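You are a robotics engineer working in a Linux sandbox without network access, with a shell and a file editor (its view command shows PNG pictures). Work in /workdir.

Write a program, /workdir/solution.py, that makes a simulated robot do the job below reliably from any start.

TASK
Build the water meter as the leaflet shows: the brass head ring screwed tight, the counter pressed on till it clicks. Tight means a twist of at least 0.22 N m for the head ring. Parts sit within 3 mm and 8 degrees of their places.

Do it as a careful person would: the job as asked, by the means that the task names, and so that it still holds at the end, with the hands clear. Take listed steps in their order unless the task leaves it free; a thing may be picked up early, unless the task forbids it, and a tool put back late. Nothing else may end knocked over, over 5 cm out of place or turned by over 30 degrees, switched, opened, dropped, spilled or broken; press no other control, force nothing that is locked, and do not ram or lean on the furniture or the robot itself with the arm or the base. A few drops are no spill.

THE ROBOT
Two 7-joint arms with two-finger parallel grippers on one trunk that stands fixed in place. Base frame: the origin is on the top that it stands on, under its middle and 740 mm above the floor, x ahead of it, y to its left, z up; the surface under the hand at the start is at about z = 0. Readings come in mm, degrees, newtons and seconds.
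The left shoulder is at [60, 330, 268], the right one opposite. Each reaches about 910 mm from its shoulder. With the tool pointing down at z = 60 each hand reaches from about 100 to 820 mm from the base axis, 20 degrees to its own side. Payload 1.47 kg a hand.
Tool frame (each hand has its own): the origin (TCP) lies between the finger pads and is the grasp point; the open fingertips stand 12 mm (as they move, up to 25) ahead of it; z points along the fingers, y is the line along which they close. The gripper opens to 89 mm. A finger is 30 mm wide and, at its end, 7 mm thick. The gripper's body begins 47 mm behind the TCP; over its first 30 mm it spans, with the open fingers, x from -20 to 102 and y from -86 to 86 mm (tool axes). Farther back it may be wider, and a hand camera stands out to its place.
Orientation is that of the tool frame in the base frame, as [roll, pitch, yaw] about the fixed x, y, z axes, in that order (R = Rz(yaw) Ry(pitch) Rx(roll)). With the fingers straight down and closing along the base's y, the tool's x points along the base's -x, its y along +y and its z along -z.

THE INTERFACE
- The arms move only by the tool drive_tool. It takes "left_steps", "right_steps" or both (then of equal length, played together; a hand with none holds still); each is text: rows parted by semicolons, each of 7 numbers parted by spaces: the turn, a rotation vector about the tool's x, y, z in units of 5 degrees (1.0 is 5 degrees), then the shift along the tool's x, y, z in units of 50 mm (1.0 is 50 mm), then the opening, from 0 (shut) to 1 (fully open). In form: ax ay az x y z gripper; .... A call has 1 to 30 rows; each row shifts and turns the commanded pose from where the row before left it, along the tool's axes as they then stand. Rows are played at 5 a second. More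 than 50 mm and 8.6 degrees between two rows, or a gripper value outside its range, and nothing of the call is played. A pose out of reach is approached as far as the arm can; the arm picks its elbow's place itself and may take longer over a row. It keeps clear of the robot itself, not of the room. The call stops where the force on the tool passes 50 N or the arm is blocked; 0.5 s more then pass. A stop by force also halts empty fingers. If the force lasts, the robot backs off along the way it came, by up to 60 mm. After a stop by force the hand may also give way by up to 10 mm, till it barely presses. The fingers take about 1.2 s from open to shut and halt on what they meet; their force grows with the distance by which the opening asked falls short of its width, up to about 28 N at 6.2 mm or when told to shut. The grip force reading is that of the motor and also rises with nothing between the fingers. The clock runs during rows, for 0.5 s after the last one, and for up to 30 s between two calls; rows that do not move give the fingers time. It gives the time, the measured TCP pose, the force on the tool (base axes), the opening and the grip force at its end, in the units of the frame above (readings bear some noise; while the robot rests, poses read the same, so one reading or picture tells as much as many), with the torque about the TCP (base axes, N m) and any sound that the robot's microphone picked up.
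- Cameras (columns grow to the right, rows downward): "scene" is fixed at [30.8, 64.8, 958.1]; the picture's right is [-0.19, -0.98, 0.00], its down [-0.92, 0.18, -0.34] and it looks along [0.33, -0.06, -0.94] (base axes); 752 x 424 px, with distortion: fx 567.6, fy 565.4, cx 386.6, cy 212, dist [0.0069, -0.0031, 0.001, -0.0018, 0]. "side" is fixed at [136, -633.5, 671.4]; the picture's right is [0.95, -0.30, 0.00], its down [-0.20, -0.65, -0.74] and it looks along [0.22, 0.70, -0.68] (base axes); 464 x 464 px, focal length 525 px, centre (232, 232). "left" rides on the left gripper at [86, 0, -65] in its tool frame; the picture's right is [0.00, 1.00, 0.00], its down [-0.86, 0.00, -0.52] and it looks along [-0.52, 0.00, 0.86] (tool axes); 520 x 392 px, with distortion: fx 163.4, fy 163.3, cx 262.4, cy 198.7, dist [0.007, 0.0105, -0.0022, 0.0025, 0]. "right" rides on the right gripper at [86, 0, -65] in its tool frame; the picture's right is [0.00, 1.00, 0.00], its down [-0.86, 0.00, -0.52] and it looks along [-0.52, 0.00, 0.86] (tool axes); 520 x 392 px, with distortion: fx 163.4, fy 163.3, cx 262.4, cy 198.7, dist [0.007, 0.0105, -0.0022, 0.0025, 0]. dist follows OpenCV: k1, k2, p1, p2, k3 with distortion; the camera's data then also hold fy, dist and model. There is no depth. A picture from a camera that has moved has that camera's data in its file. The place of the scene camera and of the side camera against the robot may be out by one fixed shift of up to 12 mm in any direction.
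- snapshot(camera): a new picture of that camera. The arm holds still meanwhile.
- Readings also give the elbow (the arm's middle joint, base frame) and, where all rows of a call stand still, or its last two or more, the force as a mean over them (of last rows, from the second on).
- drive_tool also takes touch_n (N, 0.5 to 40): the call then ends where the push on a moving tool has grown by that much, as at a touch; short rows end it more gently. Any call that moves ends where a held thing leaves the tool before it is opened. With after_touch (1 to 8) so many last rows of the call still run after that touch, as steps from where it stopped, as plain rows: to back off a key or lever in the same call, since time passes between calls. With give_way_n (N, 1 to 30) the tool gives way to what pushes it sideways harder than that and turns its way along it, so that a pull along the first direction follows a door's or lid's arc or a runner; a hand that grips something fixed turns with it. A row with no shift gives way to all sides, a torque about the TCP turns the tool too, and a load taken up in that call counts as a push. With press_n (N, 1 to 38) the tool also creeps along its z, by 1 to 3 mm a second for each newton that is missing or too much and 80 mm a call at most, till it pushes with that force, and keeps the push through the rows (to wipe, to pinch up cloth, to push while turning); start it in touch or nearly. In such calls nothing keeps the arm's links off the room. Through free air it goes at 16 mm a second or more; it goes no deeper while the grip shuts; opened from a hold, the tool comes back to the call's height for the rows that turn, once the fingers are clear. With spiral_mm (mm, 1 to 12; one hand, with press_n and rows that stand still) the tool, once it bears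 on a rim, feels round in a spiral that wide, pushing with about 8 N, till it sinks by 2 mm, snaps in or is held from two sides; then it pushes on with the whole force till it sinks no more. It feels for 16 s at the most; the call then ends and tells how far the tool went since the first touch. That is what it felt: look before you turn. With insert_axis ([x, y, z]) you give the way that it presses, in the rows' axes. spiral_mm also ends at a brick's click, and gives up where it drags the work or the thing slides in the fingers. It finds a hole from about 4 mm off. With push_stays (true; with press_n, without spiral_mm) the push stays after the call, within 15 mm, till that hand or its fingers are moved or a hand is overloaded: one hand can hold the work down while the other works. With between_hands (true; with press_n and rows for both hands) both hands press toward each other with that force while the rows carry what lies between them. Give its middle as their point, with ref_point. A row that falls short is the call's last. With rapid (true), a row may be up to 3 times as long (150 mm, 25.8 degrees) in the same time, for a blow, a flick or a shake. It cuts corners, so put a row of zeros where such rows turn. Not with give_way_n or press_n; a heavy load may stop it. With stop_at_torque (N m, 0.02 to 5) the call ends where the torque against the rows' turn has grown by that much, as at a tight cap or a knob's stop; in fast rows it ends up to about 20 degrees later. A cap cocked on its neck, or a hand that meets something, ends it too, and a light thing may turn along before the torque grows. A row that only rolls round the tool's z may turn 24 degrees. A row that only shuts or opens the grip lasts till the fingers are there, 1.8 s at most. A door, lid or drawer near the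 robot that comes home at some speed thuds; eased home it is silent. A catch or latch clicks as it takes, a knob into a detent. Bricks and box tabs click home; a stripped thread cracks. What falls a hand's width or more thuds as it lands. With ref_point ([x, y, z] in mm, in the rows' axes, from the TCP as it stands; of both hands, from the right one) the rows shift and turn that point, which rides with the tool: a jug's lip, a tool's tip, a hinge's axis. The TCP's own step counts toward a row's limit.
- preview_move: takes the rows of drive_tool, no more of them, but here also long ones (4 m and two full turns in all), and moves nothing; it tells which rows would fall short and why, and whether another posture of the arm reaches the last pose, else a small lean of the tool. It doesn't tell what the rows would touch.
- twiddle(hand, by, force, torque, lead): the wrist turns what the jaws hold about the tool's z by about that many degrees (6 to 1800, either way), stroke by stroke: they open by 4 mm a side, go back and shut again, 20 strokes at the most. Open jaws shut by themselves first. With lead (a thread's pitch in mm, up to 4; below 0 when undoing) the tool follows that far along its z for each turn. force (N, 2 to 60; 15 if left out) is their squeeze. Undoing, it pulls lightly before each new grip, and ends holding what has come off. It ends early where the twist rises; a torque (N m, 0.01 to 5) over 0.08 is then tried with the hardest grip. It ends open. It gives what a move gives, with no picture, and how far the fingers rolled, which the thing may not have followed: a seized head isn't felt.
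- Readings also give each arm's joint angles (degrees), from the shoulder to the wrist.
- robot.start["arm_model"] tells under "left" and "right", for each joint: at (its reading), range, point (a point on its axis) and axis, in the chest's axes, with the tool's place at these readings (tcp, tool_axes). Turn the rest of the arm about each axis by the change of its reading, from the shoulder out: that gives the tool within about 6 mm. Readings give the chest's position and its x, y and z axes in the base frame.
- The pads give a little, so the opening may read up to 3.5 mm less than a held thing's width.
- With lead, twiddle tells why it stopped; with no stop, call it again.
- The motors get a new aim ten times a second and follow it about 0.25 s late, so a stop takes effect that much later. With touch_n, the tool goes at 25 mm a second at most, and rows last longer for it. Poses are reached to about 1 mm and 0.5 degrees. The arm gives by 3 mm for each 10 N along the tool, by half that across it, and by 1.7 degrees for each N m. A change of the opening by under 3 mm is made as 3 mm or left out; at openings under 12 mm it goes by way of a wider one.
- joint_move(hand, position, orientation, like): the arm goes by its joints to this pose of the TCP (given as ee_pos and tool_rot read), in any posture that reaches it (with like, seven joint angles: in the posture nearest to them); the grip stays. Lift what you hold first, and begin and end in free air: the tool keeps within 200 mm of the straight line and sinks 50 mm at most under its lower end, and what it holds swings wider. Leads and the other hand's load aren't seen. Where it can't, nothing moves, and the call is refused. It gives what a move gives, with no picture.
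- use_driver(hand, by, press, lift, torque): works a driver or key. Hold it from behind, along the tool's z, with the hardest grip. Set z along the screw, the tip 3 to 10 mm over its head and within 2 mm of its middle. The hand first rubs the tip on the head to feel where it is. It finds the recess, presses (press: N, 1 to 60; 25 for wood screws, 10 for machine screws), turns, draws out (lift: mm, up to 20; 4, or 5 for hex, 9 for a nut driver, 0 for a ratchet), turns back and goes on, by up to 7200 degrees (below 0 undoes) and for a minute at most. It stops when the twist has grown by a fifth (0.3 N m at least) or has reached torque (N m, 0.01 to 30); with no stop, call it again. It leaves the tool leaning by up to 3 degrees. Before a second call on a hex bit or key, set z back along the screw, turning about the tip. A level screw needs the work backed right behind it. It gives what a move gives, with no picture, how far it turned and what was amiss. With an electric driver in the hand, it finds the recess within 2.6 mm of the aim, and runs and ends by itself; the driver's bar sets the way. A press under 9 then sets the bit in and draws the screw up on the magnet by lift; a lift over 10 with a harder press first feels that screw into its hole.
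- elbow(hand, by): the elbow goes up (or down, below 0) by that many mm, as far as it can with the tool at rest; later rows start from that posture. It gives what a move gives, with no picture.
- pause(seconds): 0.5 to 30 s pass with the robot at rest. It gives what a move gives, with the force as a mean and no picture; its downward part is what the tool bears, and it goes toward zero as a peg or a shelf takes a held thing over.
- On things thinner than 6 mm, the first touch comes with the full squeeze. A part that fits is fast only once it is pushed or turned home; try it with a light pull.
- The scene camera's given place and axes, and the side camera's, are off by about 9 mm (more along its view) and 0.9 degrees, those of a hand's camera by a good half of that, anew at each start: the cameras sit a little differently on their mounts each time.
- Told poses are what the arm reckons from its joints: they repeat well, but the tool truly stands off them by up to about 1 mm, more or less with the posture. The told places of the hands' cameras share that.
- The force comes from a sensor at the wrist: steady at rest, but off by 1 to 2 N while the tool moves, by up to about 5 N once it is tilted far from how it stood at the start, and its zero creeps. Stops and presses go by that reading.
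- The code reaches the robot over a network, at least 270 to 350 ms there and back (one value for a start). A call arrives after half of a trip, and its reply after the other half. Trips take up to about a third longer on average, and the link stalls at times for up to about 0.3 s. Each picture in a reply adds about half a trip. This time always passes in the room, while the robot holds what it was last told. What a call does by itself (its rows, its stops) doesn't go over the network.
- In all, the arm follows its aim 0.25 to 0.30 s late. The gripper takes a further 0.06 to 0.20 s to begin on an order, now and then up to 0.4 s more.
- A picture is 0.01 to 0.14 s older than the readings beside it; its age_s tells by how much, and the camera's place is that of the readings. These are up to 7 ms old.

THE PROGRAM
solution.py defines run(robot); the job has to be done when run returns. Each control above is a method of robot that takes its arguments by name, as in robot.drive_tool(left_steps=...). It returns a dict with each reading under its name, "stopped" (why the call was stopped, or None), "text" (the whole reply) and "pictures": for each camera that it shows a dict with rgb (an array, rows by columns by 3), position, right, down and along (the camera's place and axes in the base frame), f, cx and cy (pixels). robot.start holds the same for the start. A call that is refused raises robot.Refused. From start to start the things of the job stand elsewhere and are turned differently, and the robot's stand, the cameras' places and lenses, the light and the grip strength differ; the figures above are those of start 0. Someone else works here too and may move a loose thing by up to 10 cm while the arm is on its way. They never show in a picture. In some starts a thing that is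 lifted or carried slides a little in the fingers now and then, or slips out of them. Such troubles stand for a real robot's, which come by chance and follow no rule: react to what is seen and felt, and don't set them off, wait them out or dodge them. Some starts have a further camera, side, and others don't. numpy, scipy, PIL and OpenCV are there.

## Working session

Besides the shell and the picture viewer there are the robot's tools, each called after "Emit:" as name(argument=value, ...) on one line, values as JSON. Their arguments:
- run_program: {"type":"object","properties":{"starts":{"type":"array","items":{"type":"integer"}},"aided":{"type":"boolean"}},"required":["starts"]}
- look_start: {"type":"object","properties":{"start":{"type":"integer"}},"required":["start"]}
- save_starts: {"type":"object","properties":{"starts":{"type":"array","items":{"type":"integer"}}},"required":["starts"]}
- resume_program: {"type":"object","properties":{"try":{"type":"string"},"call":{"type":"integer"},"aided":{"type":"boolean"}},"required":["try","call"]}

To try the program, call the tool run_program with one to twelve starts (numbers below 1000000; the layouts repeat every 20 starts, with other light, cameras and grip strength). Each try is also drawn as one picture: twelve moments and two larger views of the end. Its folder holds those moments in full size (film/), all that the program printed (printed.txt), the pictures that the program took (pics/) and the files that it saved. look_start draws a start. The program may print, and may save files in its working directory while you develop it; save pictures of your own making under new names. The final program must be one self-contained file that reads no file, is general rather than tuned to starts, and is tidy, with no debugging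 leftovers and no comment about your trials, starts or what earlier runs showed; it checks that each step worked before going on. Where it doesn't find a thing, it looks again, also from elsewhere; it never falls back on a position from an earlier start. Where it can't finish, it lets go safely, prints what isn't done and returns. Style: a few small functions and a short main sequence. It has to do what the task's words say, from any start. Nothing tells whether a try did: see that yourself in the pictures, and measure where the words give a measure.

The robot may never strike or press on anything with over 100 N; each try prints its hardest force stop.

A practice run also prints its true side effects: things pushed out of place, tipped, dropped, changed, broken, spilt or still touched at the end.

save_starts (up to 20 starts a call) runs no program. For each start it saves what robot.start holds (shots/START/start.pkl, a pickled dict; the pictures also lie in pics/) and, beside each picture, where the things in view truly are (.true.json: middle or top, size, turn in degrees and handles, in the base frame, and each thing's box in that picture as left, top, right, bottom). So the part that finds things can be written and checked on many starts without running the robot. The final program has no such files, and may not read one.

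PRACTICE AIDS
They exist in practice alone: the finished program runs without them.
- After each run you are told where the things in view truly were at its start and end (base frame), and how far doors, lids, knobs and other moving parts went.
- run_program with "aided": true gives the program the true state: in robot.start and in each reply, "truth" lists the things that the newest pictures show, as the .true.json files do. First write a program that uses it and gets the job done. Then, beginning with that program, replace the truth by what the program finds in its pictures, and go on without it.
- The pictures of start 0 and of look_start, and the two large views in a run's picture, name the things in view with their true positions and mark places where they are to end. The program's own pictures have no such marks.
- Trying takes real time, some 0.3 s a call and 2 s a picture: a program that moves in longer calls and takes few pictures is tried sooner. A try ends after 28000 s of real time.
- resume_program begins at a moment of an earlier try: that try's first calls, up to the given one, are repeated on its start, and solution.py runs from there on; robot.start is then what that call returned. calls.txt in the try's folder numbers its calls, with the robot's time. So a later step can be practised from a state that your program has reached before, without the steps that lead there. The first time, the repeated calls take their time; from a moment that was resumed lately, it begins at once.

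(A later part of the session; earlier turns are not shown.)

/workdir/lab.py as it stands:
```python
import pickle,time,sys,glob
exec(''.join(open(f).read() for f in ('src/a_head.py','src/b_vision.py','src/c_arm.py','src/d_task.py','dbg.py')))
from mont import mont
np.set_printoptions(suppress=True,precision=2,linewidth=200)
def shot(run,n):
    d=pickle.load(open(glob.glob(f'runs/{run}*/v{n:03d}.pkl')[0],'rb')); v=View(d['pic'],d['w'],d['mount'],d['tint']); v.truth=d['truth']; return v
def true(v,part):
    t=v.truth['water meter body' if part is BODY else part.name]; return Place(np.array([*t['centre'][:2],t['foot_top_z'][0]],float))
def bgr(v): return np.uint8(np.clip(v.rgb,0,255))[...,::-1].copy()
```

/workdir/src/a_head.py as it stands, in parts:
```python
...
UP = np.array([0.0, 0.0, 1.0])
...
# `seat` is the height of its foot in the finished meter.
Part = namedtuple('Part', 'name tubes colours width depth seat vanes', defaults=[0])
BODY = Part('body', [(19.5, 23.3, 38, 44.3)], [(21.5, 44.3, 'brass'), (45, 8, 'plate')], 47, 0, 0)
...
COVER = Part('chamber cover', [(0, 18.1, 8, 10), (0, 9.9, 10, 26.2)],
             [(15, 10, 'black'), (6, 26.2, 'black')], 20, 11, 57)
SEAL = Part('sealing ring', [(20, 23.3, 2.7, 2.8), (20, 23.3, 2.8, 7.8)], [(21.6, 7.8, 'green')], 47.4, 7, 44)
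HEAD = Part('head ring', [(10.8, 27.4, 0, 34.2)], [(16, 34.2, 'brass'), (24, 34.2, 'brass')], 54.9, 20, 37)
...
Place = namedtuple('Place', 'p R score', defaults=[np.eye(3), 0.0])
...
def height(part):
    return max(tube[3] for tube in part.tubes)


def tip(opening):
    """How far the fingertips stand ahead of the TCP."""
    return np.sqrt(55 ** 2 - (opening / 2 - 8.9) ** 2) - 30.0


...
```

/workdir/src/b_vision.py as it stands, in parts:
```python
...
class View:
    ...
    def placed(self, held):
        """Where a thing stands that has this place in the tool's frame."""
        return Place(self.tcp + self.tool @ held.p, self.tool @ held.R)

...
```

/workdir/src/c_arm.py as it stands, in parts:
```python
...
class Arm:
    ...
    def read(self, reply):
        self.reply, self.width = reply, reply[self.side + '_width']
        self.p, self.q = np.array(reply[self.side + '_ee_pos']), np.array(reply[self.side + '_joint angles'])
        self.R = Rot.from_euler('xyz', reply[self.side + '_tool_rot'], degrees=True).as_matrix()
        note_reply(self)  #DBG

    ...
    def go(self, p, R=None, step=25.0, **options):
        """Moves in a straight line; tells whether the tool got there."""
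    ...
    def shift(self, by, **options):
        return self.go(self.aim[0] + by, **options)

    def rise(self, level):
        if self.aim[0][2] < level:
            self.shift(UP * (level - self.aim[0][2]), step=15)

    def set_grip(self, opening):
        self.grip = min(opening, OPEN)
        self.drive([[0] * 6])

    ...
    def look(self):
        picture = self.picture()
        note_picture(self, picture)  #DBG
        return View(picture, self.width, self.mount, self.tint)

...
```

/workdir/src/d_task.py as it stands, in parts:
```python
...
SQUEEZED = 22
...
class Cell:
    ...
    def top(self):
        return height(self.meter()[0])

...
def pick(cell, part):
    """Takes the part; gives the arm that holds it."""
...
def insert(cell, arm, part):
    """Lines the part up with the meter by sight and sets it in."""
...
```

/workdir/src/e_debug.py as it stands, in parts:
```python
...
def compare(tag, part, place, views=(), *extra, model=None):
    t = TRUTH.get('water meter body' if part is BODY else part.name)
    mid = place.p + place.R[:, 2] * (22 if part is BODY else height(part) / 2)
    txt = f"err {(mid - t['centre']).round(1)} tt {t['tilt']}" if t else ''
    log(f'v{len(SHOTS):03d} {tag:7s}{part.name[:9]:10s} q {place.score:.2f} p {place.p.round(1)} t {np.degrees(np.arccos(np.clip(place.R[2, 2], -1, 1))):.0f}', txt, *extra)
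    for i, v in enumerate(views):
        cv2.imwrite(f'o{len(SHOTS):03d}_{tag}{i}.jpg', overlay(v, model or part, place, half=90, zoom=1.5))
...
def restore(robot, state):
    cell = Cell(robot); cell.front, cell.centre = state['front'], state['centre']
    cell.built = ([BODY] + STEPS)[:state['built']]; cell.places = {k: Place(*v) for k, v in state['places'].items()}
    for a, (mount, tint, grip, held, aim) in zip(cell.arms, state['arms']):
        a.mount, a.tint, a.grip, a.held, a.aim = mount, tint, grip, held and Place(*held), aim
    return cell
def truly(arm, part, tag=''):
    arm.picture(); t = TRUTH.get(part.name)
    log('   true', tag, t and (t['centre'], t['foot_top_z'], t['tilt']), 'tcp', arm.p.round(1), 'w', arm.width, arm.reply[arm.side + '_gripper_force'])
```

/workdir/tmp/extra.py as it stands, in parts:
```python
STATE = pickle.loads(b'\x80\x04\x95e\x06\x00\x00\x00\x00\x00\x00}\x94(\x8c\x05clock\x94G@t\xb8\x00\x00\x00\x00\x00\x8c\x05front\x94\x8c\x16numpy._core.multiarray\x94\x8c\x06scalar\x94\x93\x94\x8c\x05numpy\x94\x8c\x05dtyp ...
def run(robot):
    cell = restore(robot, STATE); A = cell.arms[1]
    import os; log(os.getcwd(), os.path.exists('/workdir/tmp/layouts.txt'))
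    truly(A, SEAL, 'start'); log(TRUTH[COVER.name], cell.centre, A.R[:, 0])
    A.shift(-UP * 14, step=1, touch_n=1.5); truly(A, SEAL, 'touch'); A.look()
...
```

```bash
cd /workdir && cat src/c_arm.py
```

```text
# ---------------------------------------------------------------- moving

# Capsules (link, from, to, radius) round an arm whose joints stand at zero, from its shoulder, and round the trunk.
LINKS = [
    (0, (0, 0, -240), (0, 0, -120), 48), (1, (0, -10, -90), (0, -15, 0), 46),
    (2, (0, 20, 0), (0, 88, 0), 46), (2, (0, 88, 0), (0, 88, 130), 44), (2, (0, 88, 130), (0, 0, 135), 46),
    (2, (0, 0, 135), (0, 0, 200), 48), (3, (0, 0, 200), (52, 35, 293), 48), (3, (52, 35, 293), (52, -70, 293), 48),
    (4, (52, -70, 293), (-25, -65, 360), 46), (4, (-25, -65, 360), (-25, 0, 380), 44),
    (4, (-25, 0, 380), (-25, 0, 490), 42), (5, (-25, 0, 490), (-25, -65, 570), 34),
    (5, (-25, -65, 570), (-25, -60, 635), 36), (6, (-25, -60, 635), (-25, 20, 635), 42),
    (6, (-25, 20, 635), (-101, 0, 625), 42), (6, (-101, 0, 625), (-101, 0, 750), 42)]
TRUNK = [((0, 0, 10), (0, 0, 60), 47), ((62, 0, 95), (-70, 0, 95), 30), ((-5, 0, 110), (-195, 0, 700), 16),
         ((-140, -40, 770), (-140, 40, 770), 90), ((-10, 330, 25), (-20, 330, 25), 28), ((-10, -330, 25), (-20, -330, 25), 28)]
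JOINT_WEIGHT = np.array([1.0, 1.0, 0.8, 0.8, 0.5, 0.5, 0.3])
YAWS = np.arange(-180, 180, 10.0)


def beads(a, b, radius):
    count = int(np.ceil(np.linalg.norm(np.subtract(a, b)) / radius)) + 1
    return np.c_[np.linspace(a, b, count), np.full(count, radius)]


def hand_balls(opening):
    y = opening / 2
    half = np.array([(0, y + 5, 10, 12), (0, y + 12, -18, 17), (0, y + 24, -50, 19), (0, 24, -92, 38)])
    return np.vstack([half, half * [1, -1, 1, 1], (92, 0, -72, 26), (60, 0, -100, 14)])


def facing(yaw, lean=0.0):
    """Tool axes with the fingers down, leaning about the line along which they close."""
    return Rot.from_euler('yz', np.stack(np.broadcast_arrays(180.0 - lean, yaw), -1), degrees=True).as_matrix()


def gaps(A, ra, B, rb):
    """The least distance between two sets of balls, for each posture."""
    squares = (A * A).sum(-1)[..., None] + (B * B).sum(-1)[..., None, :] - 2 * A @ np.swapaxes(B, -1, -2)
    return (np.sqrt(np.maximum(squares, 0)) - ra[:, None] - rb).min((1, 2))


class Chain:
    """Kinematics and rough shape of an arm, for many postures at once."""

    def __init__(self, model, chest):
        self.at, (self.low, self.high) = np.array(model['at']), np.array(model['range']).T
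        self.points, self.tcp = np.add(model['point'], chest), np.add(model['tcp'], chest)
        self.axes = model['axis'] / np.linalg.norm(model['axis'], axis=1, keepdims=True)
        self.tool = Rot.from_matrix(np.transpose(model['tool_axes'])).as_matrix()
        (R,), (t,) = self.frames(np.zeros((1, 7)))
        balls = [(k, ball) for k, *capsule in LINKS for ball in beads(*capsule)]
        mirror = [1, -np.sign(self.points[0, 1]), 1]
        self.balls = np.array([[*(ball[:3] * mirror + self.points[0] - t[k]) @ R[k], ball[3]] for k, ball in balls])
        self.link = np.array([k for k, _ in balls] + [7] * len(hand_balls(0)))

    def frames(self, q):
        R, t = np.tile(np.eye(3), (len(q), 8, 1, 1)), np.zeros((len(q), 8, 3))
        angle, K = np.radians(q - self.at)[..., None, None], np.cross(np.eye(3), self.axes[:, None])
        turn = np.eye(3) + np.sin(angle) * K + (1 - np.cos(angle)) * (K @ K)
        for i in range(7):
            R[:, i + 1] = R[:, i] @ turn[:, i]
            t[:, i + 1] = t[:, i] + (R[:, i] - R[:, i + 1]) @ self.points[i]
        return R, t

    def forward(self, q):
        R, t = self.frames(np.atleast_2d(q))
        return R[:, 7] @ self.tcp + t[:, 7], R[:, 7] @ self.tool

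    def inverse(self, p, axes, q, rounds=30):
        """Postures near q that reach the poses, and which of them do."""
        low, high = self.low + 9, self.high - 9
        for k in range(rounds + 1):
            R, t = self.frames(q)
            tcp = R[:, 7] @ self.tcp + t[:, 7]
            error = np.c_[(p - tcp) / 300, Rot.from_matrix(axes @ (R[:, 7] @ self.tool).transpose(0, 2, 1)).as_rotvec()]
            if k == rounds:
                return q, np.abs(error).max(1) < 1e-3
            A = np.einsum('nkij,kj->nki', R[:, :7], self.axes)
            P = np.einsum('nkij,kj->nki', R[:, :7], self.points) + t[:, :7]
            J = np.concatenate([np.cross(A, tcp[:, None] - P) / 300, A], 2)
            for _ in range(2):
                step = (J @ np.linalg.solve(J.transpose(0, 2, 1) @ J + 1e-3 * np.eye(6), error[..., None]))[..., 0]
                J[((q <= low) & (step < 0)) | ((q >= high) & (step > 0))] = 0
            step *= np.minimum(1, 0.5 / (np.abs(step).max(1, keepdims=True) + 1e-9))
            q = np.clip(q + np.degrees(step), low, high)

    def shape(self, q, opening):
        R, t = self.frames(np.atleast_2d(q))
        hand = hand_balls(opening)
        balls = np.r_[self.balls, np.c_[hand[:, :3] @ self.tool.T + self.tcp, hand[:, 3]]]
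        return np.einsum('nkij,kj->nki', R[:, self.link], balls[:, :3]) + t[:, self.link], balls[:, 3]


class Arm:
    def __init__(self, cell, side):
        self.cell, self.robot, self.side = cell, cell.robot, side
        self.chain = Chain(self.robot.start['arm_model'][side], self.robot.start['chest position'])
        self.outward = np.sign(self.chain.points[0, 1])
        self.mount, self.tint, self.grip, self.held = np.zeros(6), (0, 0), OPEN, None
        self.read(self.robot.start)
        self.aim = self.p, self.R

    def read(self, reply):
        self.reply, self.width = reply, reply[self.side + '_width']
        self.p, self.q = np.array(reply[self.side + '_ee_pos']), np.array(reply[self.side + '_joint angles'])
        self.R = Rot.from_euler('xyz', reply[self.side + '_tool_rot'], degrees=True).as_matrix()
        note_reply(self)  #DBG

    def foot(self):
        """Where the foot of the held part is."""
        return self.p + self.R @ self.held.p

    def drive(self, rows, **options):
        """Plays rows of turn and shift at the present grip; tells why they were stopped."""
        for i in range(0, len(rows), 30):
            text = '; '.join(' '.join(f'{v:.5f}' for v in (*row, self.grip / OPEN)) for row in rows[i:i + 30])
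            self.read(self.robot.drive_tool(**{self.side + '_steps': text}, **options))
            if self.reply['stopped']:
                self.aim = self.p, self.R
                return self.reply['stopped']

    def go(self, p, R=None, step=25.0, **options):
        """Moves in a straight line; tells whether the tool got there."""
        (start, axes), R = self.aim, self.aim[1] if R is None else R
        turn = Rot.from_matrix(axes.T @ R).as_rotvec(degrees=True)
        n = int(np.ceil(max(1, np.linalg.norm(p - start) / step, np.linalg.norm(turn) / 6)))
        rows = [[*turn / n / 5, *(p - start) @ axes @ turned(turn * i / n) / n / 50] for i in range(n)]
        there = not self.drive(rows, **options) and np.linalg.norm(self.p - p) < 3
        self.aim = (p, R) if there else (self.p, self.R)
        return there

    def shift(self, by, **options):
        return self.go(self.aim[0] + by, **options)

    def rise(self, level):
        if self.aim[0][2] < level:
            self.shift(UP * (level - self.aim[0][2]), step=15)

        self.grip = min(opening, OPEN)
        self.drive([[0] * 6])

    def picture(self):
        self.read(self.robot.pause(seconds=0.5))
        reply = self.robot.snapshot(camera=self.side)
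        note_truth(reply)  #DBG
        return reply['pictures'][self.side]

    def look(self):
        picture = self.picture()
        note_picture(self, picture)  #DBG
        return View(picture, self.width, self.mount, self.tint)

    def room(self, q):
        """How far each posture keeps from the robot itself, the table, the leaflet and the things on the table."""
        other, cell = self.cell.other(self), self.cell
        (Y,), ry = other.chain.shape(other.q, other.width)
        (X, r), k = self.chain.shape(q, self.width), self.chain.link
        pairs = [(k >= 5, k <= 2), (k == 7, (k == 3) | (k == 4)), ((k == 3) | (k == 4), k == 0)]
        bulk, things = (k > 1) & (r > 18), cell.obstacles()
        return np.min([*[gaps(X[:, a], r[a], X[:, b], r[b]) for a, b in pairs],
                       gaps(X[:, k > 1], r[k > 1], np.r_[cell.trunk[:, :3], Y], np.r_[cell.trunk[:, 3], ry]),
                       gaps(X[:, bulk], r[bulk], things[:, :3], things[:, 3]) + 22,
                       (X[..., 2] - r)[:, bulk].min(1) + 10,
                       ((cell.front - X[..., 0] + 0.58 * np.minimum(X[..., 2], 330)) * 0.86 - r).min(1) + 20,
                       (700 - np.abs(X[..., 1]) - r).min(1)], 0)

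    def postures(self, path, R, least=27):
        """Postures at the start of any of the tool paths (n, stops, 3) from which it can be followed with room to spare.
        Gives them with the number of their path and a price that grows as the room shrinks."""
        k = np.repeat(np.arange(len(R)), max(30, 200 // len(R)))
        q = rng.uniform(self.chain.low, self.chain.high, (len(k), 7))
        q[::4] = self.q + rng.normal(0, 20, q[::4].shape)
        room = np.full(len(k), 45.0)
        for stop in reversed(range(path.shape[1])):
            if len(k):
                q, reached = self.chain.inverse(path[k, stop], R[k], q)
                room = np.minimum(room, self.room(q)) * reached
                q, k, room = q[room > least], k[room > least], room[room > least]
        return q, k, -10 * room

    def route(self, goals, price, floor, ceiling, tilt, least):
        """The cheapest clear way to one of the goal postures, on a roadmap that is checked only where it is used."""
        def clear(q):
            p, R = self.chain.forward(q)
            return (self.room(q) > least) & (p[:, 2] > floor) & (p[:, 2] < ceiling) & (-R[:, 2, 2] > np.cos(np.radians(tilt)))
        n, least = 900, min(least, self.room(self.q[None])[0] - 3)
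        mix = rng.uniform(0, 1, (n, 1))
        seeds = self.q * mix + goals[rng.integers(len(goals), size=n)] * (1 - mix) + rng.normal(0, 60, (n, 7)) * rng.random((n, 1))
        p, R = self.chain.forward(seeds)
        p[:, 2] = rng.uniform(floor + 20, min(ceiling - 20, floor + 200), n)
        yaw = np.degrees(np.arctan2(R[:, 1, 1], R[:, 0, 1])) - 90
        q, reached = self.chain.inverse(p, facing(yaw, rng.uniform(-10, 20, n)), seeds, 15)
        nodes, ends = np.r_[self.q[None], goals, q[reached & clear(q)]], slice(1, len(goals) + 1)
        D = cdist(nodes * JOINT_WEIGHT, nodes * JOINT_WEIGHT)
        cost = np.where(D <= np.sort(D, 1)[:, min(20, len(D) - 1), None], 15 + D + D * D / 400, 0)
        cost[0, ends], checked = 15 + D[0, ends], set()
        for _ in range(400):
            total, before = dijkstra(csr_matrix(cost), directed=False, indices=0, return_predecessors=True)
            way = [1 + np.argmin(total[ends] + price)]
            if np.isinf(total[way[0]]):
                return None
            while way[0]:
                way.insert(0, before[way[0]])
            for a, b in set(zip(way, way[1:])) - checked:
                if clear(np.linspace(nodes[a], nodes[b], int(D[a, b] / 3) + 3)[1:-1]).all():
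                    checked.add((a, b))
                else:
                    cost[a, b] = cost[b, a] = 0
            if set(zip(way, way[1:])) <= checked:
                return nodes[way], way[-1] - 1

    def follow(self, way):
        for a, b in zip(way, way[1:]):
            for q in np.linspace(a, b, int(np.abs((b - a) * JOINT_WEIGHT).max() / 45) + 2)[1:]:
                (p,), (R,) = self.chain.forward(q)
                try:
                    self.read(self.robot.joint_move(
                        hand=self.side, position=p.tolist(), like=q.tolist(),
                        orientation=Rot.from_matrix(R).as_euler('xyz', degrees=True).tolist()))
                except self.robot.Refused as refusal:
                    log('refused', refusal, q.round(), self.room(q[None]))  #DBG
                    return False
                self.aim = (self.p, self.R) if self.reply['stopped'] else (p, R)
                if self.reply['stopped']:
                    return False
        return True

    def travel(self, goals, price, floor=125, tilt=80):
        """Goes to one of the goal postures with the TCP above the floor; gives its number."""
        if not len(goals):
            raise Stuck('a place is out of reach')
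        self.rise(floor + 5)
        best = np.argsort(np.linalg.norm((goals - self.q) * JOINT_WEIGHT, axis=1) + price)[:150]
        floor = min(floor, self.p[2] - 3, self.chain.forward(goals[best])[0][:, 2].min() - 3)
        for k, least in enumerate((26, 28, 36, 45, 24, 30)):
            plan = self.route(goals[best], price[best], floor, max(floor + 140, self.p[2] + 40) + 90 * k, tilt + 15 * k, least)
            if plan is None: log('no route', k)  #DBG
            if plan and self.follow(plan[0]):
                return best[plan[1]]
        raise Stuck('the arm finds no way')

    def visit(self, p, yaws=YAWS, leans=(0, 12, 24), **options):
        """Brings the fingers to point at p from there, at any of the yaws."""
        for lean in leans:
            R = facing(np.array(yaws, float), lean)
            q, _, price = self.postures((p - R[:, :, 2] * [p[2], p[2], 0])[:, None], R)
            if len(q):
                break
        self.travel(q, price, **options)
```

```bash
cd /workdir && cat src/d_task.py; cat src/e_debug.py; cat dbg.py; cat res.py; cat build.sh
```

```text
# ---------------------------------------------------------------- the job

SURVEY = [(300, 320, 180), (300, 80, 90), (220, 150, 180), (260, 430, 180)]
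FOUND, SEEN = 0.55, 0.8
SQUEEZED = 22
RESTS = {SEAL.name: 83, HEAD.name: 41, COUNTER.name: 73}


class Cell:
    """The robot and what it knows of the table."""

    def __init__(self, robot):
        self.robot, self.trunk = robot, np.vstack([beads(*capsule) for capsule in TRUNK])
        self.arms = [Arm(self, 'left'), Arm(self, 'right')]
        self.front, self.centre, self.built, self.places, self.views = 410, np.zeros(3), [BODY], {}, []

    def other(self, arm):
        return self.arms[arm is self.arms[0]]

    def meter(self):
        """What is built so far, as one part, and its place."""
        tubes = [(a, b, low + part.seat, high + part.seat) for part in self.built for a, b, low, high in part.tubes]
        colours = [(r, z + part.seat, colour) for part in self.built for r, z, colour in part.colours[-1:]]
        return BODY._replace(tubes=tubes, colours=BODY.colours[:1] + colours), Place(self.centre)

    def top(self):
        return height(self.meter()[0])

    def obstacles(self):
        loose = [(*place.p[:2], 25, 30) for place in self.places.values()]
        return np.array(loose + [(*self.centre[:2], self.top() - 25, 28)])

    def free_arm(self, p):
        """The arm on that side of the meter, with the other one out of its way."""
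        arm = self.arms[int(p[1] < self.centre[1])]
        park(self.other(arm))
        return arm


def park(arm):
    spot = np.array([290, 490 * arm.outward, 270])
    if np.linalg.norm(arm.p - spot) > 20:
        arm.visit(spot, [90, 135, 180, 225, 270])


def survey(cell, nudge=0):
    """Looks over the whole table with both hands, and sets their cameras' mounts from the fingers."""
    cell.views = []
    for arm in cell.arms:
        park(cell.other(arm))
        arm.set_grip(OPEN)
        pictures = []
        for x, y, yaw in SURVEY:
            arm.visit(np.array([x, y * arm.outward, 200]), [yaw * arm.outward + nudge + d for d in (-10, 0, 10)])
            pictures.append(arm.picture())
        arm.mount = np.median([find_mount(View(picture, arm.width)) for picture in pictures], 0)
        arm.tint = grey_point(pictures)
        cell.views += [View(picture, arm.width, arm.mount, arm.tint) for picture in pictures]
        log('mount', arm.side, arm.mount, arm.tint)  #DBG


def best(places):
    return max(places, key=lambda place: place.score, default=Place(np.zeros(3)))


def set_up(cell):
    for arm in cell.arms:
        arm.go(np.array([min(arm.p[0], 380), arm.p[1], max(arm.p[2], 280)]))
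    survey(cell)
    for part in [BODY] + STEPS:
        cell.places[part.name] = best([place for view in cell.views for place in sightings(view, part)])
        compare('survey', part, cell.places[part.name])  #DBG
    cell.centre = cell.places.pop(BODY.name).p * [1, 1, 0]
    cell.front = max(cell.centre[0] + 135, *[place.p[0] + 35 for place in cell.places.values()])


def find(cell, part):
    """Brings a hand over the loose part; gives that arm, its view and the part's place."""
    for attempt in range(3):
        guesses = [cell.places[part.name]] if attempt == 0 else []
        if attempt:
            survey(cell, 35 * (attempt - 1))
            guesses = sorted((place for view in cell.views for place in sightings(view, part)), key=lambda g: -g.score)[:3]
        for guess in guesses:
            arm = cell.free_arm(guess.p)
            arm.visit(guess.p * [1, 1, 0] + UP * 135)
            view = arm.look()
            place = best(sightings(view, part, [cell.meter()], [guess.p]))
            compare('find', part, place, [view])  #DBG
            if place.score > FOUND:
                cell.places[part.name] = place
                return arm, view, place
    raise Stuck(f'the {part.name} is not to be found')


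def clutter(view, part, place, opening):
    """For each yaw, how much the picture shows (a rim, a neighbour) where the fingers would come down."""
    y = opening / 2 + np.array([-1, 2, 5, 8, 11])
    feet = np.array([(x, side * v, 0) for side in (1, -1) for v in y for x in np.arange(-18, 19, 3)])
    X = feet @ facing(YAWS).transpose(0, 2, 1) + place.p + UP * max(6, height(part) - part.depth)
    return np.linalg.norm(view.sample(view.edges[0], X), axis=-1).mean(1)


def grip_point(part, place, R):
    """Where the TCP has to be, at these tool axes, for the shut fingers to lie on the part."""
    lean = R[..., 2, :1]
    if part is SEAL:
        return place.p + UP * 15 * np.abs(lean) + R[..., 0] * np.clip(30 * lean, -6, 6) * [1, 1, 0] - R[..., 2] * tip(SQUEEZED)
    return place.p + place.R[:, 2] * (height(part) - part.depth) + UP * 7 * np.abs(lean) - R[..., 2] * tip(part.width)


def approach(cell, arm, view, part, place):
    """Chooses how to take the part and goes to a pose above and beside it; gives the tool's axes."""
    opening = part.width + (9 if part is SEAL else 16)
    arm.set_grip(opening)
    crowded = clutter(view, part, place, opening)
    inward = np.array([250, 150 * arm.outward, 0]) - place.p * [1, 1, 0] + 0.1
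    options = []
    for lean in (0, 6, -6, 12, -12, 18, -18, 25):
        R = facing(YAWS, lean)
        p = grip_point(part, place, R)
        for aside, extra in ((55 * inward / np.linalg.norm(inward), 0), (UP * 35, 100)):
            q, k, price = arm.postures(np.stack([p + aside + UP * 62, p + UP * 50, p], 1), R)
            options.append((q, R[k], price + 1500 * crowded[k] + 25 * abs(lean) + extra))
            if len(k) and crowded[k].min() < crowded.min() + 0.05:
                break
        else:
            continue
        break
    q, R, price = map(np.concatenate, zip(*options))
    chosen = arm.travel(q, price, floor=115)
    log('approach', arm.side, 'lean', lean, 'clutter', crowded.min().round(2), crowded.max().round(2), 'price', price[chosen].round(), R[chosen][:, 2], 'room', arm.room(arm.q[None]))  #DBG
    return R[chosen]


def measure(cell, views, part, place):
    """The place of a loose part from several pictures; it is taken to be level unless a tilt fits clearly better."""
    others = [cell.meter()]
    level = fit(views, part, Place(place.p), [2.5, 2.5, 2.5, 0, 0], others)
    tilted = fit(views, part, level, [1.5, 1.5, 1.5, 6, 6], others)
    place = tilted if tilted.score > 1.2 * level.score else level
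    each = [fit([view], part, place, [0.4, 0.4, 0, 0, 0], others).score for view in views]
    compare('level', part, level, views, np.round(each, 2), round(tilted.score / level.score, 2))  #DBG
    if place is tilted: compare('tilted', part, tilted)  #DBG
    if min(each) < SEEN:
        raise Stuck(f'the {part.name} has moved')
    cell.places[part.name] = place
    return place


def pick(cell, part):
    """Takes the part; gives the arm that holds it."""
    arm, view, place = find(cell, part)
    R = approach(cell, arm, view, part, place)
    views = [arm.look()]
    arm.go(grip_point(part, place, R) + UP * 50, R)
    views.append(arm.look())
    place = measure(cell, views, part, place)
    goal = grip_point(part, place, R) + arm.aim[0] - views[1].tcp
    arm.go(goal + UP * 35)
    arm.go(goal - UP * 9 * (part is SEAL), step=2.5, touch_n=3)
    log('down', (arm.p - goal).round(1))  #DBG
    if arm.p[2] > goal[2] + 1.5 * (part is not SEAL):
        raise Stuck(f'the fingers met something on the way to the {part.name}')
    if part is SEAL:
        arm.shift(UP * 2.5)
    view = arm.look()
    place = measure(cell, views + [view], part, place)
    mark('grip', cell, part)  #DBG
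    arm.set_grip(0)
    arm.set_grip(0)
    arm.held = Place((place.p - view.tcp) @ view.tool * [1, 0, 1], view.tool.T @ place.R)
    arm.shift(UP * (max(cell.top(), 55) + 15 - place.p[2]), step=10)
    check_grip(arm, part)
    return arm


def check_grip(arm, part):
    if not (12 < arm.width < 35 if part is SEAL else abs(arm.width - part.width) < 4.5):
        arm.held = None
        raise Stuck(f'the {part.name} slipped out')


def in_hand(arm, view, part):
    """Checks that the part is still held, and follows it if it has slid; gives its place."""
    check_grip(arm, part)
    if part is SEAL:
        compare('seal', part, view.placed(arm.held), [view])  #DBG
        return view.placed(arm.held)
    same = fit([view], part, view.placed(arm.held), [0.4, 0.4, 0, 0, 0], axes=view.tool)
    slid = fit([view], part, view.placed(arm.held), [3, 0.4, 4, 0, 7], axes=view.tool)
    compare('same', part, same, [view]); compare('slid', part, slid, [view])  #DBG
    now = slid if slid.score > 1.3 * same.score else same
    arm.held = Place((now.p - view.tcp) @ view.tool, view.tool.T @ now.R)
    return now


def find_meter(cell, view, others=()):
    """Finds the axis of what is built so far, and searches the picture if it is not where it was."""
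    meter, place = cell.meter()
    found = fit([view], meter, place, [2, 2, 0, 0, 0], others)
    compare('meter', BODY, found, [view], model=meter)  #DBG
    if found.score < SEEN:
        spots = [spot * [1, 1, 0] for part in (BODY, cell.built[-1]) for spot in candidates(view, part, part.seat)]
        found = best([fit([view], meter, Place(spot), [4, 4, 0, 0, 0], others) for spot in spots])
        compare('meter2', BODY, found, [view], model=meter)  #DBG
    if found.score < SEEN:
        raise Stuck('the meter is not to be seen')
    cell.centre = found.p


def carry(cell, arm, spot, back=0):
    """Brings the held part, upright, over the spot, or so far short of it that the camera sees the spot."""
    R = facing(YAWS, np.degrees(np.arctan2(-arm.held.R[0, 2], -arm.held.R[2, 2])))
    down = spot - R @ arm.held.p
    over = down + UP * (max(cell.top(), 55) + 15 - spot[2])
    q, _, price = arm.postures(np.stack([over - R[:, :, 0] * [back, back, 0], over, down], 1), R)
    arm.travel(q, price, floor=over[0, 2] - 8, tilt=35)


def lower(arm, part, level):
    """Lowers the held part till it touches, feeling for the way in if it meets a rim; tells whether it got home."""
    def miss():
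        check_grip(arm, part)
        log('   miss', (arm.foot()[2] - level).round(1))  #DBG
        return arm.foot()[2] - level
    arm.shift(-UP * (miss() + 7), step=2, touch_n=1.5 if part is SEAL else 3)
    if miss() > 3 and part is not SEAL:
        arm.drive([[0] * 6] * 3, press_n=6, spiral_mm=4, insert_axis=(-arm.R[2]).tolist())
    return abs(miss()) < 5


def insert(cell, arm, part):
    """Lines the part up with the meter by sight and sets it in."""
    for _ in range(4):
        carry(cell, arm, cell.centre + UP * part.seat, back=40)
        view = arm.look()
        now = in_hand(arm, view, part)
        find_meter(cell, view, [(part, now)])
        step = cell.centre + UP * (cell.top() + 5) - now.p
        if np.hypot(*step[:2]) < 60 and now.R[2, 2] > 0.998:
            arm.shift(step)
            mark('lower', cell, part)  #DBG
            if lower(arm, part, RESTS.get(part.name, part.seat)):
                return
            arm.shift(UP * (cell.top() + 15 - arm.foot()[2]), step=5)
    raise Stuck(f'the {part.name} does not go in')


def release(cell, arm, part):
    arm.set_grip(part.width + (8 if part is SEAL else 12))
    arm.held = None
    arm.rise(cell.top() + 70)


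def tighten(cell, arm):
    R = facing(YAWS)
    p = cell.centre + UP * (HEAD.seat + height(HEAD) - 15 + tip(HEAD.width))
    q, _, price = arm.postures(np.tile([p + UP * 50, p], (len(R), 1, 1)), R)
    arm.travel(q, price + np.abs(q[:, 6]), floor=110)
    view = arm.look()
    ring = fit([view], HEAD, Place(cell.centre + UP * 41), [2, 2, 0, 0, 0])
    compare('ring', HEAD, ring, [view])  #DBG
    arm.shift(ring.p * [1, 1, 0] + UP * p[2] - view.tcp, step=4, touch_n=4)
    arm.read(cell.robot.twiddle(hand=arm.side, by=1500, force=20, torque=0.35, lead=1.25))
    arm.aim = arm.p, arm.R


def build(cell, part):
    mark('build', cell, part)  #DBG
    arm = pick(cell, part)
    insert(cell, arm, part)
    if part is COUNTER:
        arm.drive([[0] * 6] * 8, press_n=25, insert_axis=(-arm.R[2]).tolist())
    release(cell, arm, part)
    if part is HEAD:
        tighten(cell, arm)
        release(cell, arm, part)
    view = arm.look()
    seated = fit([view], part, Place(cell.centre + UP * part.seat), [0.6, 0.6, 0.6, 0, 0], [cell.meter()])
    compare('seated', part, seated, [view])  #DBG
    seated = fit([view], part, Place(cell.centre + UP * (part.seat + 5)), [2, 2, 6, 8, 8], [cell.meter()])
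    compare('free', part, seated, [view])  #DBG
    cell.built.append(part)
    del cell.places[part.name]


def recover(cell, part):
    """Sets a part that is still held back where it stood, and lifts the hands."""
    for arm in cell.arms:
        if arm.held:
            carry(cell, arm, cell.places[part.name].p)
            arm.shift(cell.places[part.name].p - UP * 10 - arm.foot(), step=2.5, touch_n=3)
            release(cell, arm, part)
        arm.rise(130)


def run(robot):
    cell = Cell(robot)
    set_up(cell)
    for part in STEPS:
        for attempt in range(3):
            try:
                build(cell, part)
                break
            except Stuck as trouble:
                log('STUCK', trouble)  #DBG
                recover(cell, part)
        else:
            return
    for arm in cell.arms:
        park(arm)
import pickle, time
np.set_printoptions(suppress=True, precision=2, linewidth=200)
TRUTH, SHOTS, CLOCK = {}, [], [0]
def log(*a):
    with open('log.txt', 'a') as f: print(*a, file=f)
def note_reply(arm):
    r = arm.reply; CLOCK[0] = r.get('clock')
    ex = {k: r[k] for k in ('stopped', 'heard', 'fingers rolled', 'strokes') if r.get(k)}
    if r.get('truth'): note_truth(r)
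    if ex: log('   *', r.get('clock'), arm.side, arm.p.round(1), 'w', arm.width, 'F', r[arm.side + '_ft_force'], str(ex).replace('the force on the tool changed by as much as was asked', 'touch').split('; the commanded')[0].replace("{'stopped': ", '')[:200])
def note_truth(reply):
    TRUTH.clear(); TRUTH.update({t['name']: t for t in reply.get('truth', [])})
def note_picture(arm, picture):
    SHOTS.append(dict(pic=picture, w=arm.width, mount=arm.mount, tint=arm.tint, truth=dict(TRUTH), side=arm.side, aim=arm.aim))
    pickle.dump(SHOTS[-1], open(f'v{len(SHOTS):03d}.pkl', 'wb')); SHOTS[-1] = None
def compare(tag, part, place, views=(), *extra, model=None):
    t = TRUTH.get('water meter body' if part is BODY else part.name)
    mid = place.p + place.R[:, 2] * (22 if part is BODY else height(part) / 2)
    txt = f"err {(mid - t['centre']).round(1)} tt {t['tilt']}" if t else ''
    log(f'v{len(SHOTS):03d} {tag:7s}{part.name[:9]:10s} q {place.score:.2f} p {place.p.round(1)} t {np.degrees(np.arccos(np.clip(place.R[2, 2], -1, 1))):.0f}', txt, *extra)
    for i, v in enumerate(views):
        cv2.imwrite(f'o{len(SHOTS):03d}_{tag}{i}.jpg', overlay(v, model or part, place, half=90, zoom=1.5))
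def mark(tag, cell, part):
    log('== mark', tag, part.name, CLOCK[0])
    state = dict(clock=CLOCK[0], front=cell.front, centre=cell.centre, built=len(cell.built), places={k: tuple(v) for k, v in cell.places.items()},
                 arms=[(a.mount, a.tint, a.grip, a.held and tuple(a.held), a.aim) for a in cell.arms])
    pickle.dump(state, open(f'state_{tag}_{STEPS.index(part)}_{CLOCK[0]:.0f}.pkl', 'wb'))
def restore(robot, state):
    cell = Cell(robot); cell.front, cell.centre = state['front'], state['centre']
    cell.built = ([BODY] + STEPS)[:state['built']]; cell.places = {k: Place(*v) for k, v in state['places'].items()}
    for a, (mount, tint, grip, held, aim) in zip(cell.arms, state['arms']):
        a.mount, a.tint, a.grip, a.held, a.aim = mount, tint, grip, held and Place(*held), aim
    return cell
def truly(arm, part, tag=''):
    arm.picture(); t = TRUTH.get(part.name)
    log('   true', tag, t and (t['centre'], t['foot_top_z'], t['tilt']), 'tcp', arm.p.round(1), 'w', arm.width, arm.reply[arm.side + '_gripper_force'])
def overlay(v, part, place, others=(), half=60, zoom=2, gamma=.6):
    E = outline(part, (v.eye - place.p) @ place.R); X = E[:, :3] @ place.R.T + place.p
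    X = X[in_sight(v, X, [(part, place), *others])]
    im = (255 * (np.clip(v.rgb, 0, 255) / 255) ** gamma).astype(np.uint8)[..., ::-1].copy()
    cv2.drawContours(im, cv2.findContours(np.uint8(v.free), cv2.RETR_LIST, cv2.CHAIN_APPROX_SIMPLE)[0], -1, (0, 255, 0), 1)
    c = np.clip(v.project(place.p + place.R[:, 2] * height(part) / 2), 0, [1039, 783]).astype(int)
    im = cv2.copyMakeBorder(im, half, half, half, half, 0)[c[1]:c[1] + 2 * half, c[0]:c[0] + 2 * half]
    im = cv2.resize(im, None, fx=zoom, fy=zoom, interpolation=cv2.INTER_CUBIC)
    for u, w in (v.project(X) - c + half + 0.5) * zoom - 0.5: im[int(np.clip(round(w), 0, len(im) - 1)), int(np.clip(round(u), 0, len(im) - 1))] = (255, 0, 255)
    cv2.putText(im, f'{part.name[:6]} {place.score:.1f} {place.p.round().astype(int)}', (2, 12), 0, .4, (0, 255, 255), 1)
    return im
# res.py RUN TAG INDEX extra.py  -> builds solution.py with STATE, prints the call to resume from
import sys,glob,pickle,re,subprocess
run,tag,idx,extra=sys.argv[1:5]
f=sorted(glob.glob(f'runs/{run}/state_{tag}_{idx}_*.pkl'))[int(sys.argv[5]) if len(sys.argv)>5 else 0]; st=pickle.load(open(f,'rb'))
open('tmp/extra.py','w').write(f'STATE = pickle.loads({pickle.dumps(st)!r})\n'+open(extra).read())
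subprocess.run(['./build.sh','tmp/extra.py'])
for l in open(f'runs/{run}/calls.txt'):
    if re.search(rf"\b{st['clock']:.1f}\b",l[:40]): print(st['clock'],l[:120].rstrip())
#!/bin/bash
# build.sh [final]
cd /workdir
if [ "$1" = final ]; then cat src/a_head.py src/b_vision.py src/c_arm.py src/d_task.py | grep -v '#DBG' > solution.py
else cat src/a_head.py src/b_vision.py src/c_arm.py src/d_task.py dbg.py src/e_debug.py $1 > solution.py; fi
python -m py_compile solution.py && wc -l solution.py
```

```bash
cd /workdir && ls runs | tail -30 && cat show.sh th.py tg.py && ls runs/033_start11/state* runs/033_start9/state* runs/032_start2/state* runs/033_start5/state* | tr '\n' ' '
```

```text
026_start8
026_start9
027_start10
027_start11
027_start12
027_start13
027_start14
027_start15
027_start16
027_start17
027_start18
027_start19
028_start11
029_start11
030_start11
030_start2
031_start11
032_start11
032_start2
032_start9
033_start11
033_start5
033_start9
034_start5
035_start5
036_start5
037_start5
038_start11
039_start11
040_start11
#!/bin/bash
# show.sh RUNGLOB [exclude regex]
for d in runs/$1*; do echo "#### $d"; grep -v -E "${2:-survey|mount|mark|free|approach|find|down}" $d/log.txt | sed -E 's/ +/ /g; s/stopped in row [0-9]+ \((left|right) hand\): //; s/ F \[[^]]*\]//' | cut -c1-150; done
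exec(open('lab.py').read())
def crop(v,c,half=int(__import__("os").environ.get("H",90)),zoom=162/int(__import__("os").environ.get("H",90)),gamma=.7):
    im=(255*(np.clip(v.rgb,0,255)/255)**gamma).astype(np.uint8)[...,::-1]
    c=np.clip(v.project(np.array(c,float)),0,[1039,783]).astype(int)
    im=cv2.copyMakeBorder(im,half,half,half,half,0)[c[1]:c[1]+2*half,c[0]:c[0]+2*half]
    return cv2.resize(im,None,fx=zoom,fy=zoom,interpolation=cv2.INTER_CUBIC)
ims=[]
for a in sys.argv[1:]:
    if '_' in a: run=a; continue
    n=int(a); v=shot(run,n); b=v.truth.get('water meter body',{'centre':[0,0,0]})['centre']
    c=v.tcp+v.tool@[0,0,35]
    if np.hypot(*(v.tcp-b)[:2])<70: c=[b[0],b[1],68]
    im=crop(v,c); cv2.putText(im,f'{run} {n}',(2,14),0,.5,(0,255,255),1); ims.append(im)
while len(ims)%4: ims.append(ims[0]*0)
cv2.imwrite('tmp/a.png',np.vstack([np.hstack(ims[i:i+4]) for i in range(0,len(ims),4)]))
exec(open('lab.py').read())
import re
log=print
def note_reply(a): pass
lay={}; 
for l in open('tmp/layouts.txt'):
    if l.startswith('---'): s=int(l.split()[1]); lay[s]={}
    else:
        m=re.match(r'\s+(.*?)\s+\[(.*?)\] \[(.*?)\] (\S+) (\S+) (\S+)',l)
        if m: lay[s][m[1]]=np.array([*map(float,m[2].split(',')[:2]),float(m[6])])
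class Rb: pass
for s in range(20):
    rb=Rb(); rb.start=pickle.load(open(f'shots/{s}/start.pkl','rb'))
    cell=Cell(rb); L=lay[s]
    for part in STEPS: cell.places[part.name]=Place(L[part.name])
    cell.places[BODY.name]=Place(L['water meter body']); cell.front=max(L['water meter body'][0]+135,*[p.p[0]+35 for p in cell.places.values()])
    for arm in cell.arms:
        R=facing(np.array([90,135,180,225,270.])); q,k,pr=arm.postures(np.tile([290,490*arm.outward,270.],(5,1,1)),R)
        arm.q=q[np.argmin(pr+np.linalg.norm(q-arm.q,axis=1))]
    out=[]
    for part in STEPS:
        place=cell.places[part.name]; res=[]
        for arm in cell.arms:
            for lean in (0,6,-6,12,-12,18,-18,25,None):
                if lean is None: res.append((None,0)); break
                R=facing(YAWS,lean); p=grip_point(part,place,R)
                q,k,pr=arm.postures(np.stack([p+UP*50,p],1),R)
                if len(k): res.append((lean,len(set(k)))); break
        near=int(place.p[1]<cell.places[BODY.name].p[1])
        if res[near][0]!=0 or res[near][1]<18: out.append(f'{part.name[:8]} {place.p} near{near}={res[near]} far={res[1-near]}')
    print(s,'; '.join(out))
runs/033_start11/state_build_0_46.pkl runs/033_start11/state_build_0_88.pkl runs/033_start11/state_build_1_128.pkl runs/033_start11/state_build_2_171.pkl runs/033_start11/state_build_3_220.pkl runs/033_start11/state_build_4_262.pkl runs/033_start11/state_build_5_338.pkl runs/033_start11/state_build_6_536.pkl runs/033_start11/state_grip_0_107.pkl runs/033_start11/state_grip_1_150.pkl runs/033_start11/state_grip_2_196.pkl runs/033_start11/state_grip_3_242.pkl runs/033_start11/state_grip_4_316.pkl runs/033_start11/state_grip_5_360.pkl runs/033_start11/state_grip_6_560.pkl runs/033_start11/state_lower_0_120.pkl runs/033_start11/state_lower_1_162.pkl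 runs/033_start11/state_lower_2_210.pkl runs/033_start11/state_lower_3_254.pkl runs/033_start11/state_lower_4_332.pkl runs/033_start11/state_lower_5_375.pkl runs/033_start11/state_lower_5_393.pkl runs/033_start11/state_lower_5_412.pkl runs/033_start11/state_lower_5_428.pkl runs/033_start11/state_lower_6_576.pkl runs/033_start5/state_build_0_50.pkl runs/033_start5/state_build_1_137.pkl runs/033_start5/state_build_1_156.pkl runs/033_start5/state_build_1_261.pkl runs/033_start5/state_build_2_309.pkl runs/033_start5/state_build_3_356.pkl runs/033_start5/state_build_4_403.pkl runs/033_start5/state_build_4_526.pkl runs/033_start5/state_build_4_660.pkl runs/033_start5/state_grip_0_112.pkl runs/033_start5/state_grip_1_238.pkl runs/033_start5/state_grip_1_280.pkl runs/033_start5/state_grip_2_332.pkl runs/033_start5/state_grip_3_380.pkl runs/033_start5/state_grip_4_455.pkl runs/033_start5/state_grip_4_609.pkl runs/033_start5/state_grip_4_682.pkl runs/033_start5/state_lower_0_128.pkl runs/033_start5/state_lower_1_300.pkl runs/033_start5/state_lower_2_346.pkl runs/033_start5/state_lower_3_395.pkl runs/033_start5/state_lower_4_472.pkl runs/033_start5/state_lower_4_482.pkl runs/033_start5/state_lower_4_492.pkl runs/033_start5/state_lower_4_501.pkl runs/033_start5/state_lower_4_697.pkl runs/033_start5/state_lower_4_706.pkl runs/033_start5/state_lower_4_716.pkl runs/033_start5/state_lower_4_726.pkl runs/033_start9/state_build_0_44.pkl runs/033_start9/state_build_0_95.pkl runs/033_start9/state_build_1_152.pkl runs/033_start9/state_build_2_196.pkl runs/033_start9/state_build_3_241.pkl runs/033_start9/state_build_4_296.pkl runs/033_start9/state_build_5_374.pkl runs/033_start9/state_build_5_504.pkl runs/033_start9/state_build_5_531.pkl runs/033_start9/state_grip_0_130.pkl runs/033_start9/state_grip_1_175.pkl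 runs/033_start9/state_grip_2_219.pkl runs/033_start9/state_grip_3_261.pkl runs/033_start9/state_grip_4_350.pkl runs/033_start9/state_grip_5_396.pkl runs/033_start9/state_grip_5_523.pkl runs/033_start9/state_grip_5_550.pkl runs/033_start9/state_lower_0_144.pkl runs/033_start9/state_lower_1_187.pkl runs/033_start9/state_lower_2_231.pkl runs/033_start9/state_lower_3_278.pkl runs/033_start9/state_lower_4_367.pkl runs/033_start9/state_lower_5_410.pkl runs/033_start9/state_lower_5_441.pkl runs/033_start9/state_lower_5_464.pkl runs/033_start9/state_lower_5_564.pkl runs/033_start9/state_lower_5_587.pkl runs/033_start9/state_lower_5_620.pkl ls: cannot access 'runs/032_start2/state*': No such file or directory
```

```bash
cd /workdir && cp -r src tmp/src_bak1 && python - <<'E'
import re
def sub(f,a,b):
    s=open(f).read(); assert s.count(a)==1,(f,a,s.count(a)); open(f,'w').write(s.replace(a,b))
sub('src/a_head.py',"'name tubes colours width depth seat vanes', defaults=[0])","'name tubes colours width depth seat vanes wall', defaults=[0, 0])")
sub('src/a_head.py',"[(21.6, 7.8, 'green')], 47.4, 7, 44)","[(21.6, 7.8, 'green')], 3.5, 3, 44, wall=21.7)")
f='src/d_task.py'
sub(f,"""SQUEEZED = 22
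RESTS = {SEAL.name: 83,""","""RESTS = {SEAL.name: 63.5,""")
sub(f,"""    feet = np.array([(x, side * v, 0) for side in (1, -1) for v in y for x in np.arange(-18, 19, 3)])
""","""    feet = np.array([(x, side * v - part.wall, 0) for side in (1, -1) for v in y for x in np.arange(-18, 19, 3)])
""")
sub(f,"""    lean = R[..., 2, :1]
    if part is SEAL:
        return place.p + UP * 15 * np.abs(lean) + R[..., 0] * np.clip(30 * lean, -6, 6) * [1, 1, 0] - R[..., 2] * tip(SQUEEZED)
    return place.p + place.R[:, 2] * (height(part) - part.depth) + UP * 7 * np.abs(lean) - R[..., 2] * tip(part.width)
""","""    spot = place.p + place.R[:, 2] * (height(part) - part.depth)
    if part.wall:
        return spot + R @ [12, -part.wall, -tip(part.width)]
    return spot + UP * 7 * np.abs(R[..., 2, :1]) - R[..., 2] * tip(part.width)
""")
sub(f,"part.width + (9 if part is SEAL else 16)","part.width + (10 if part.wall else 16)")
sub(f,"for lean in (0, 6, -6, 12, -12, 18, -18, 25):","for lean in (-25, -35, -18) if part.wall else (0, 6, -6, 12, -12, 18, -18, 25):")
sub(f,"""    arm.go(goal - UP * 9 * (part is SEAL), step=2.5, touch_n=3)""","""    arm.go(goal, step=2.5, touch_n=3)""")
sub(f,"goal[2] + 1.5 * (part is not SEAL):","goal[2] + 1.5:")
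sub(f,"""    if part is SEAL:
        arm.shift(UP * 2.5)
""","")
sub(f,"Place((place.p - view.tcp) @ view.tool * [1, 0, 1], view.tool.T @ place.R)","Place((place.p - view.tcp) @ view.tool * [1, 0, 1] + [0, part.wall, 0], view.tool.T @ place.R)")
sub(f,"if not (12 < arm.width < 35 if part is SEAL else abs(arm.width - part.width) < 4.5):","if abs(arm.width - part.width) > 4.5:")
sub(f,"""    if part is SEAL:
        compare('seal', part, view.placed(arm.held), [view])  #DBG
        return view.placed(arm.held)
""","")
sub(f,"part.width + (8 if part is SEAL else 12)","part.width + (4 if part.wall else 12)")
E
cat > x1.py <<'E'
def run(robot):
    cell = restore(robot, STATE); part = SEAL
    arm = pick(cell, part)
    truly(arm, part, 'lifted'); arm.look()
    insert(cell, arm, part)
    truly(arm, part, 'lowered'); arm.look()
    arm.set_grip(7.5)
    truly(arm, part, 'opened'); arm.look(); truly(arm, COVER)
    arm.held = None
    arm.rise(cell.top() + 70)
    truly(arm, part, 'up'); arm.look()
E
python res.py 033_start9 build 4 x1.py; python res.py 033_start11 build 4 x1.py
```

```text
888 solution.py
295.5 168 295.5 s pause
888 solution.py
261.6 152 261.6 s pause
```

Emit:
resume_program(try="033_start11", call=153, aided=true)

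```text
start 11: the program ran to its end; ended at 334 s after 51 calls; force stops 0; side effects: none; picture: runs/041_start11/film.png
truly, at the start (base frame, mm): water meter body middle [290.0, 9.0, 22.0], turned -165.0 degrees; strainer basket middle [250.0, 194.0, 22.0], turned 69.0 degrees; measuring chamber middle [345.0, 324.0, 26.0], turned -100.0 degrees; impeller middle [204.0, 234.0, 29.0], turned -10.0 degrees; chamber cover middle [329.0, 180.0, 18.0], turned -94.0 degrees; sealing ring middle [240.0, -321.0, 9.0], turned -76.0 degrees; head ring middle [385.0, -365.0, 22.0], turned 18.0 degrees; counter middle [363.0, -234.0, 17.0], turned -63.0 degrees; water meter leaflet middle [579.0, 24.0, 133.0], turned -90.0 degrees; meter insert tray middle [293.0, 238.0, 6.0], turned -94.0 degrees; meter head tray middle [302.0, -296.0, 6.0], turned -78.0 degrees
truly, at the end (base frame, mm): water meter body middle [290.0, 9.0, 22.0], turned -165.0 degrees; strainer basket middle [291.0, 9.0, 37.0], turned 65.0 degrees; measuring chamber middle [291.0, 9.0, 42.0], turned -151.0 degrees; impeller middle [291.0, 8.0, 50.0], turned -50.0 degrees; chamber cover middle [291.0, 8.0, 70.0], turned 176.0 degrees; sealing ring middle [291.0, 9.0, 48.0], turned 41.0 degrees; head ring middle [385.0, -365.0, 22.0], turned 18.0 degrees; counter middle [363.0, -234.0, 17.0], turned -63.0 degrees; meter insert tray middle [293.0, 238.0, 6.0], turned -94.0 degrees; water meter leaflet middle [579.0, 24.0, 133.0], turned -90.0 degrees; meter head tray middle [302.0, -296.0, 6.0], turned -78.0 degrees
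```

```bash
cd /workdir && ./show.sh 041 'xxx' && ls runs/041_start11 && H=140 python th.py 041_start11 2 3 4 5 6 7 8 9
```

```text
#### runs/041_start11
v001 find sealing r q 1.62 p [ 238.2 -320.7 3. ] t 0 err [-1.8 0.3 -2.1] tt 0
approach right lean -25 clutter 0.61 1.55 price 1269.0 [-0. -0.42 -0.91] room [98.93]
v003 level sealing r q 1.77 p [ 238.9 -320.4 5.7] t 0 err [-1.1 0.6 0.6] tt 0 [1.55 2.03] 0.99
down [-0. -0.1 -0.7]
v004 level sealing r q 1.77 p [ 238.9 -320.5 6.3] t 0 err [-1.1 0.5 1.2] tt 0 [1.58 2.04 1.83] 1.01
== mark grip sealing ring 297.4
 true lifted ([240.0, -319.0, 102.0], [96.0, 107.0], 2) tcp [ 261.1 -320.2 128.5] w 3.6 25.2
v006 same sealing r q 1.56 p [257.4 -7.3 97.9] t 0 err [-0.6 0.7 1.8] tt 1
v006 slid sealing r q 1.62 p [256.8 -8.8 95. ] t 2 err [-1.1 -0.7 -1.1] tt 1
v006 meter body q 1.28 p [288.9 8.8 0. ] t 0 err [-1.1 -0.2 0. ] tt 0
== mark lower sealing ring 314.5
 miss 24.9
 * 317.8 right [280.4 27.4 99.2] w 3.6 "touch
 miss 3.9
 miss 3.9
 true lowered ([290.0, 8.0, 70.0], [65.0, 75.0], 1) tcp [280.7 26.5 99.1] w 3.6 25.5
 true opened ([291.0, 9.0, 48.0], [44.0, 52.0], 0) tcp [280.6 26.6 99.3] w 8.1 0.1
 true ([291.0, 8.0, 70.0], [57.0, 83.0], 0) tcp [280.6 26.6 99.3] w 8.1 0.0
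 true up ([291.0, 9.0, 48.0], [44.0, 52.0], 0) tcp [280.1 26.7 152.5] w 8.1 0.1
calls.txt
film
film.png
log.txt
o001_find0.jpg
o003_level0.jpg
o003_level1.jpg
o004_level0.jpg
o004_level1.jpg
o004_level2.jpg
o006_meter0.jpg
o006_same0.jpg
o006_slid0.jpg
pics
printed.txt
solution.py
state_grip_4_297.pkl
state_lower_4_314.pkl
v001.pkl
v002.pkl
v003.pkl
v004.pkl
v005.pkl
v006.pkl
v007.pkl
v008.pkl
v009.pkl
```

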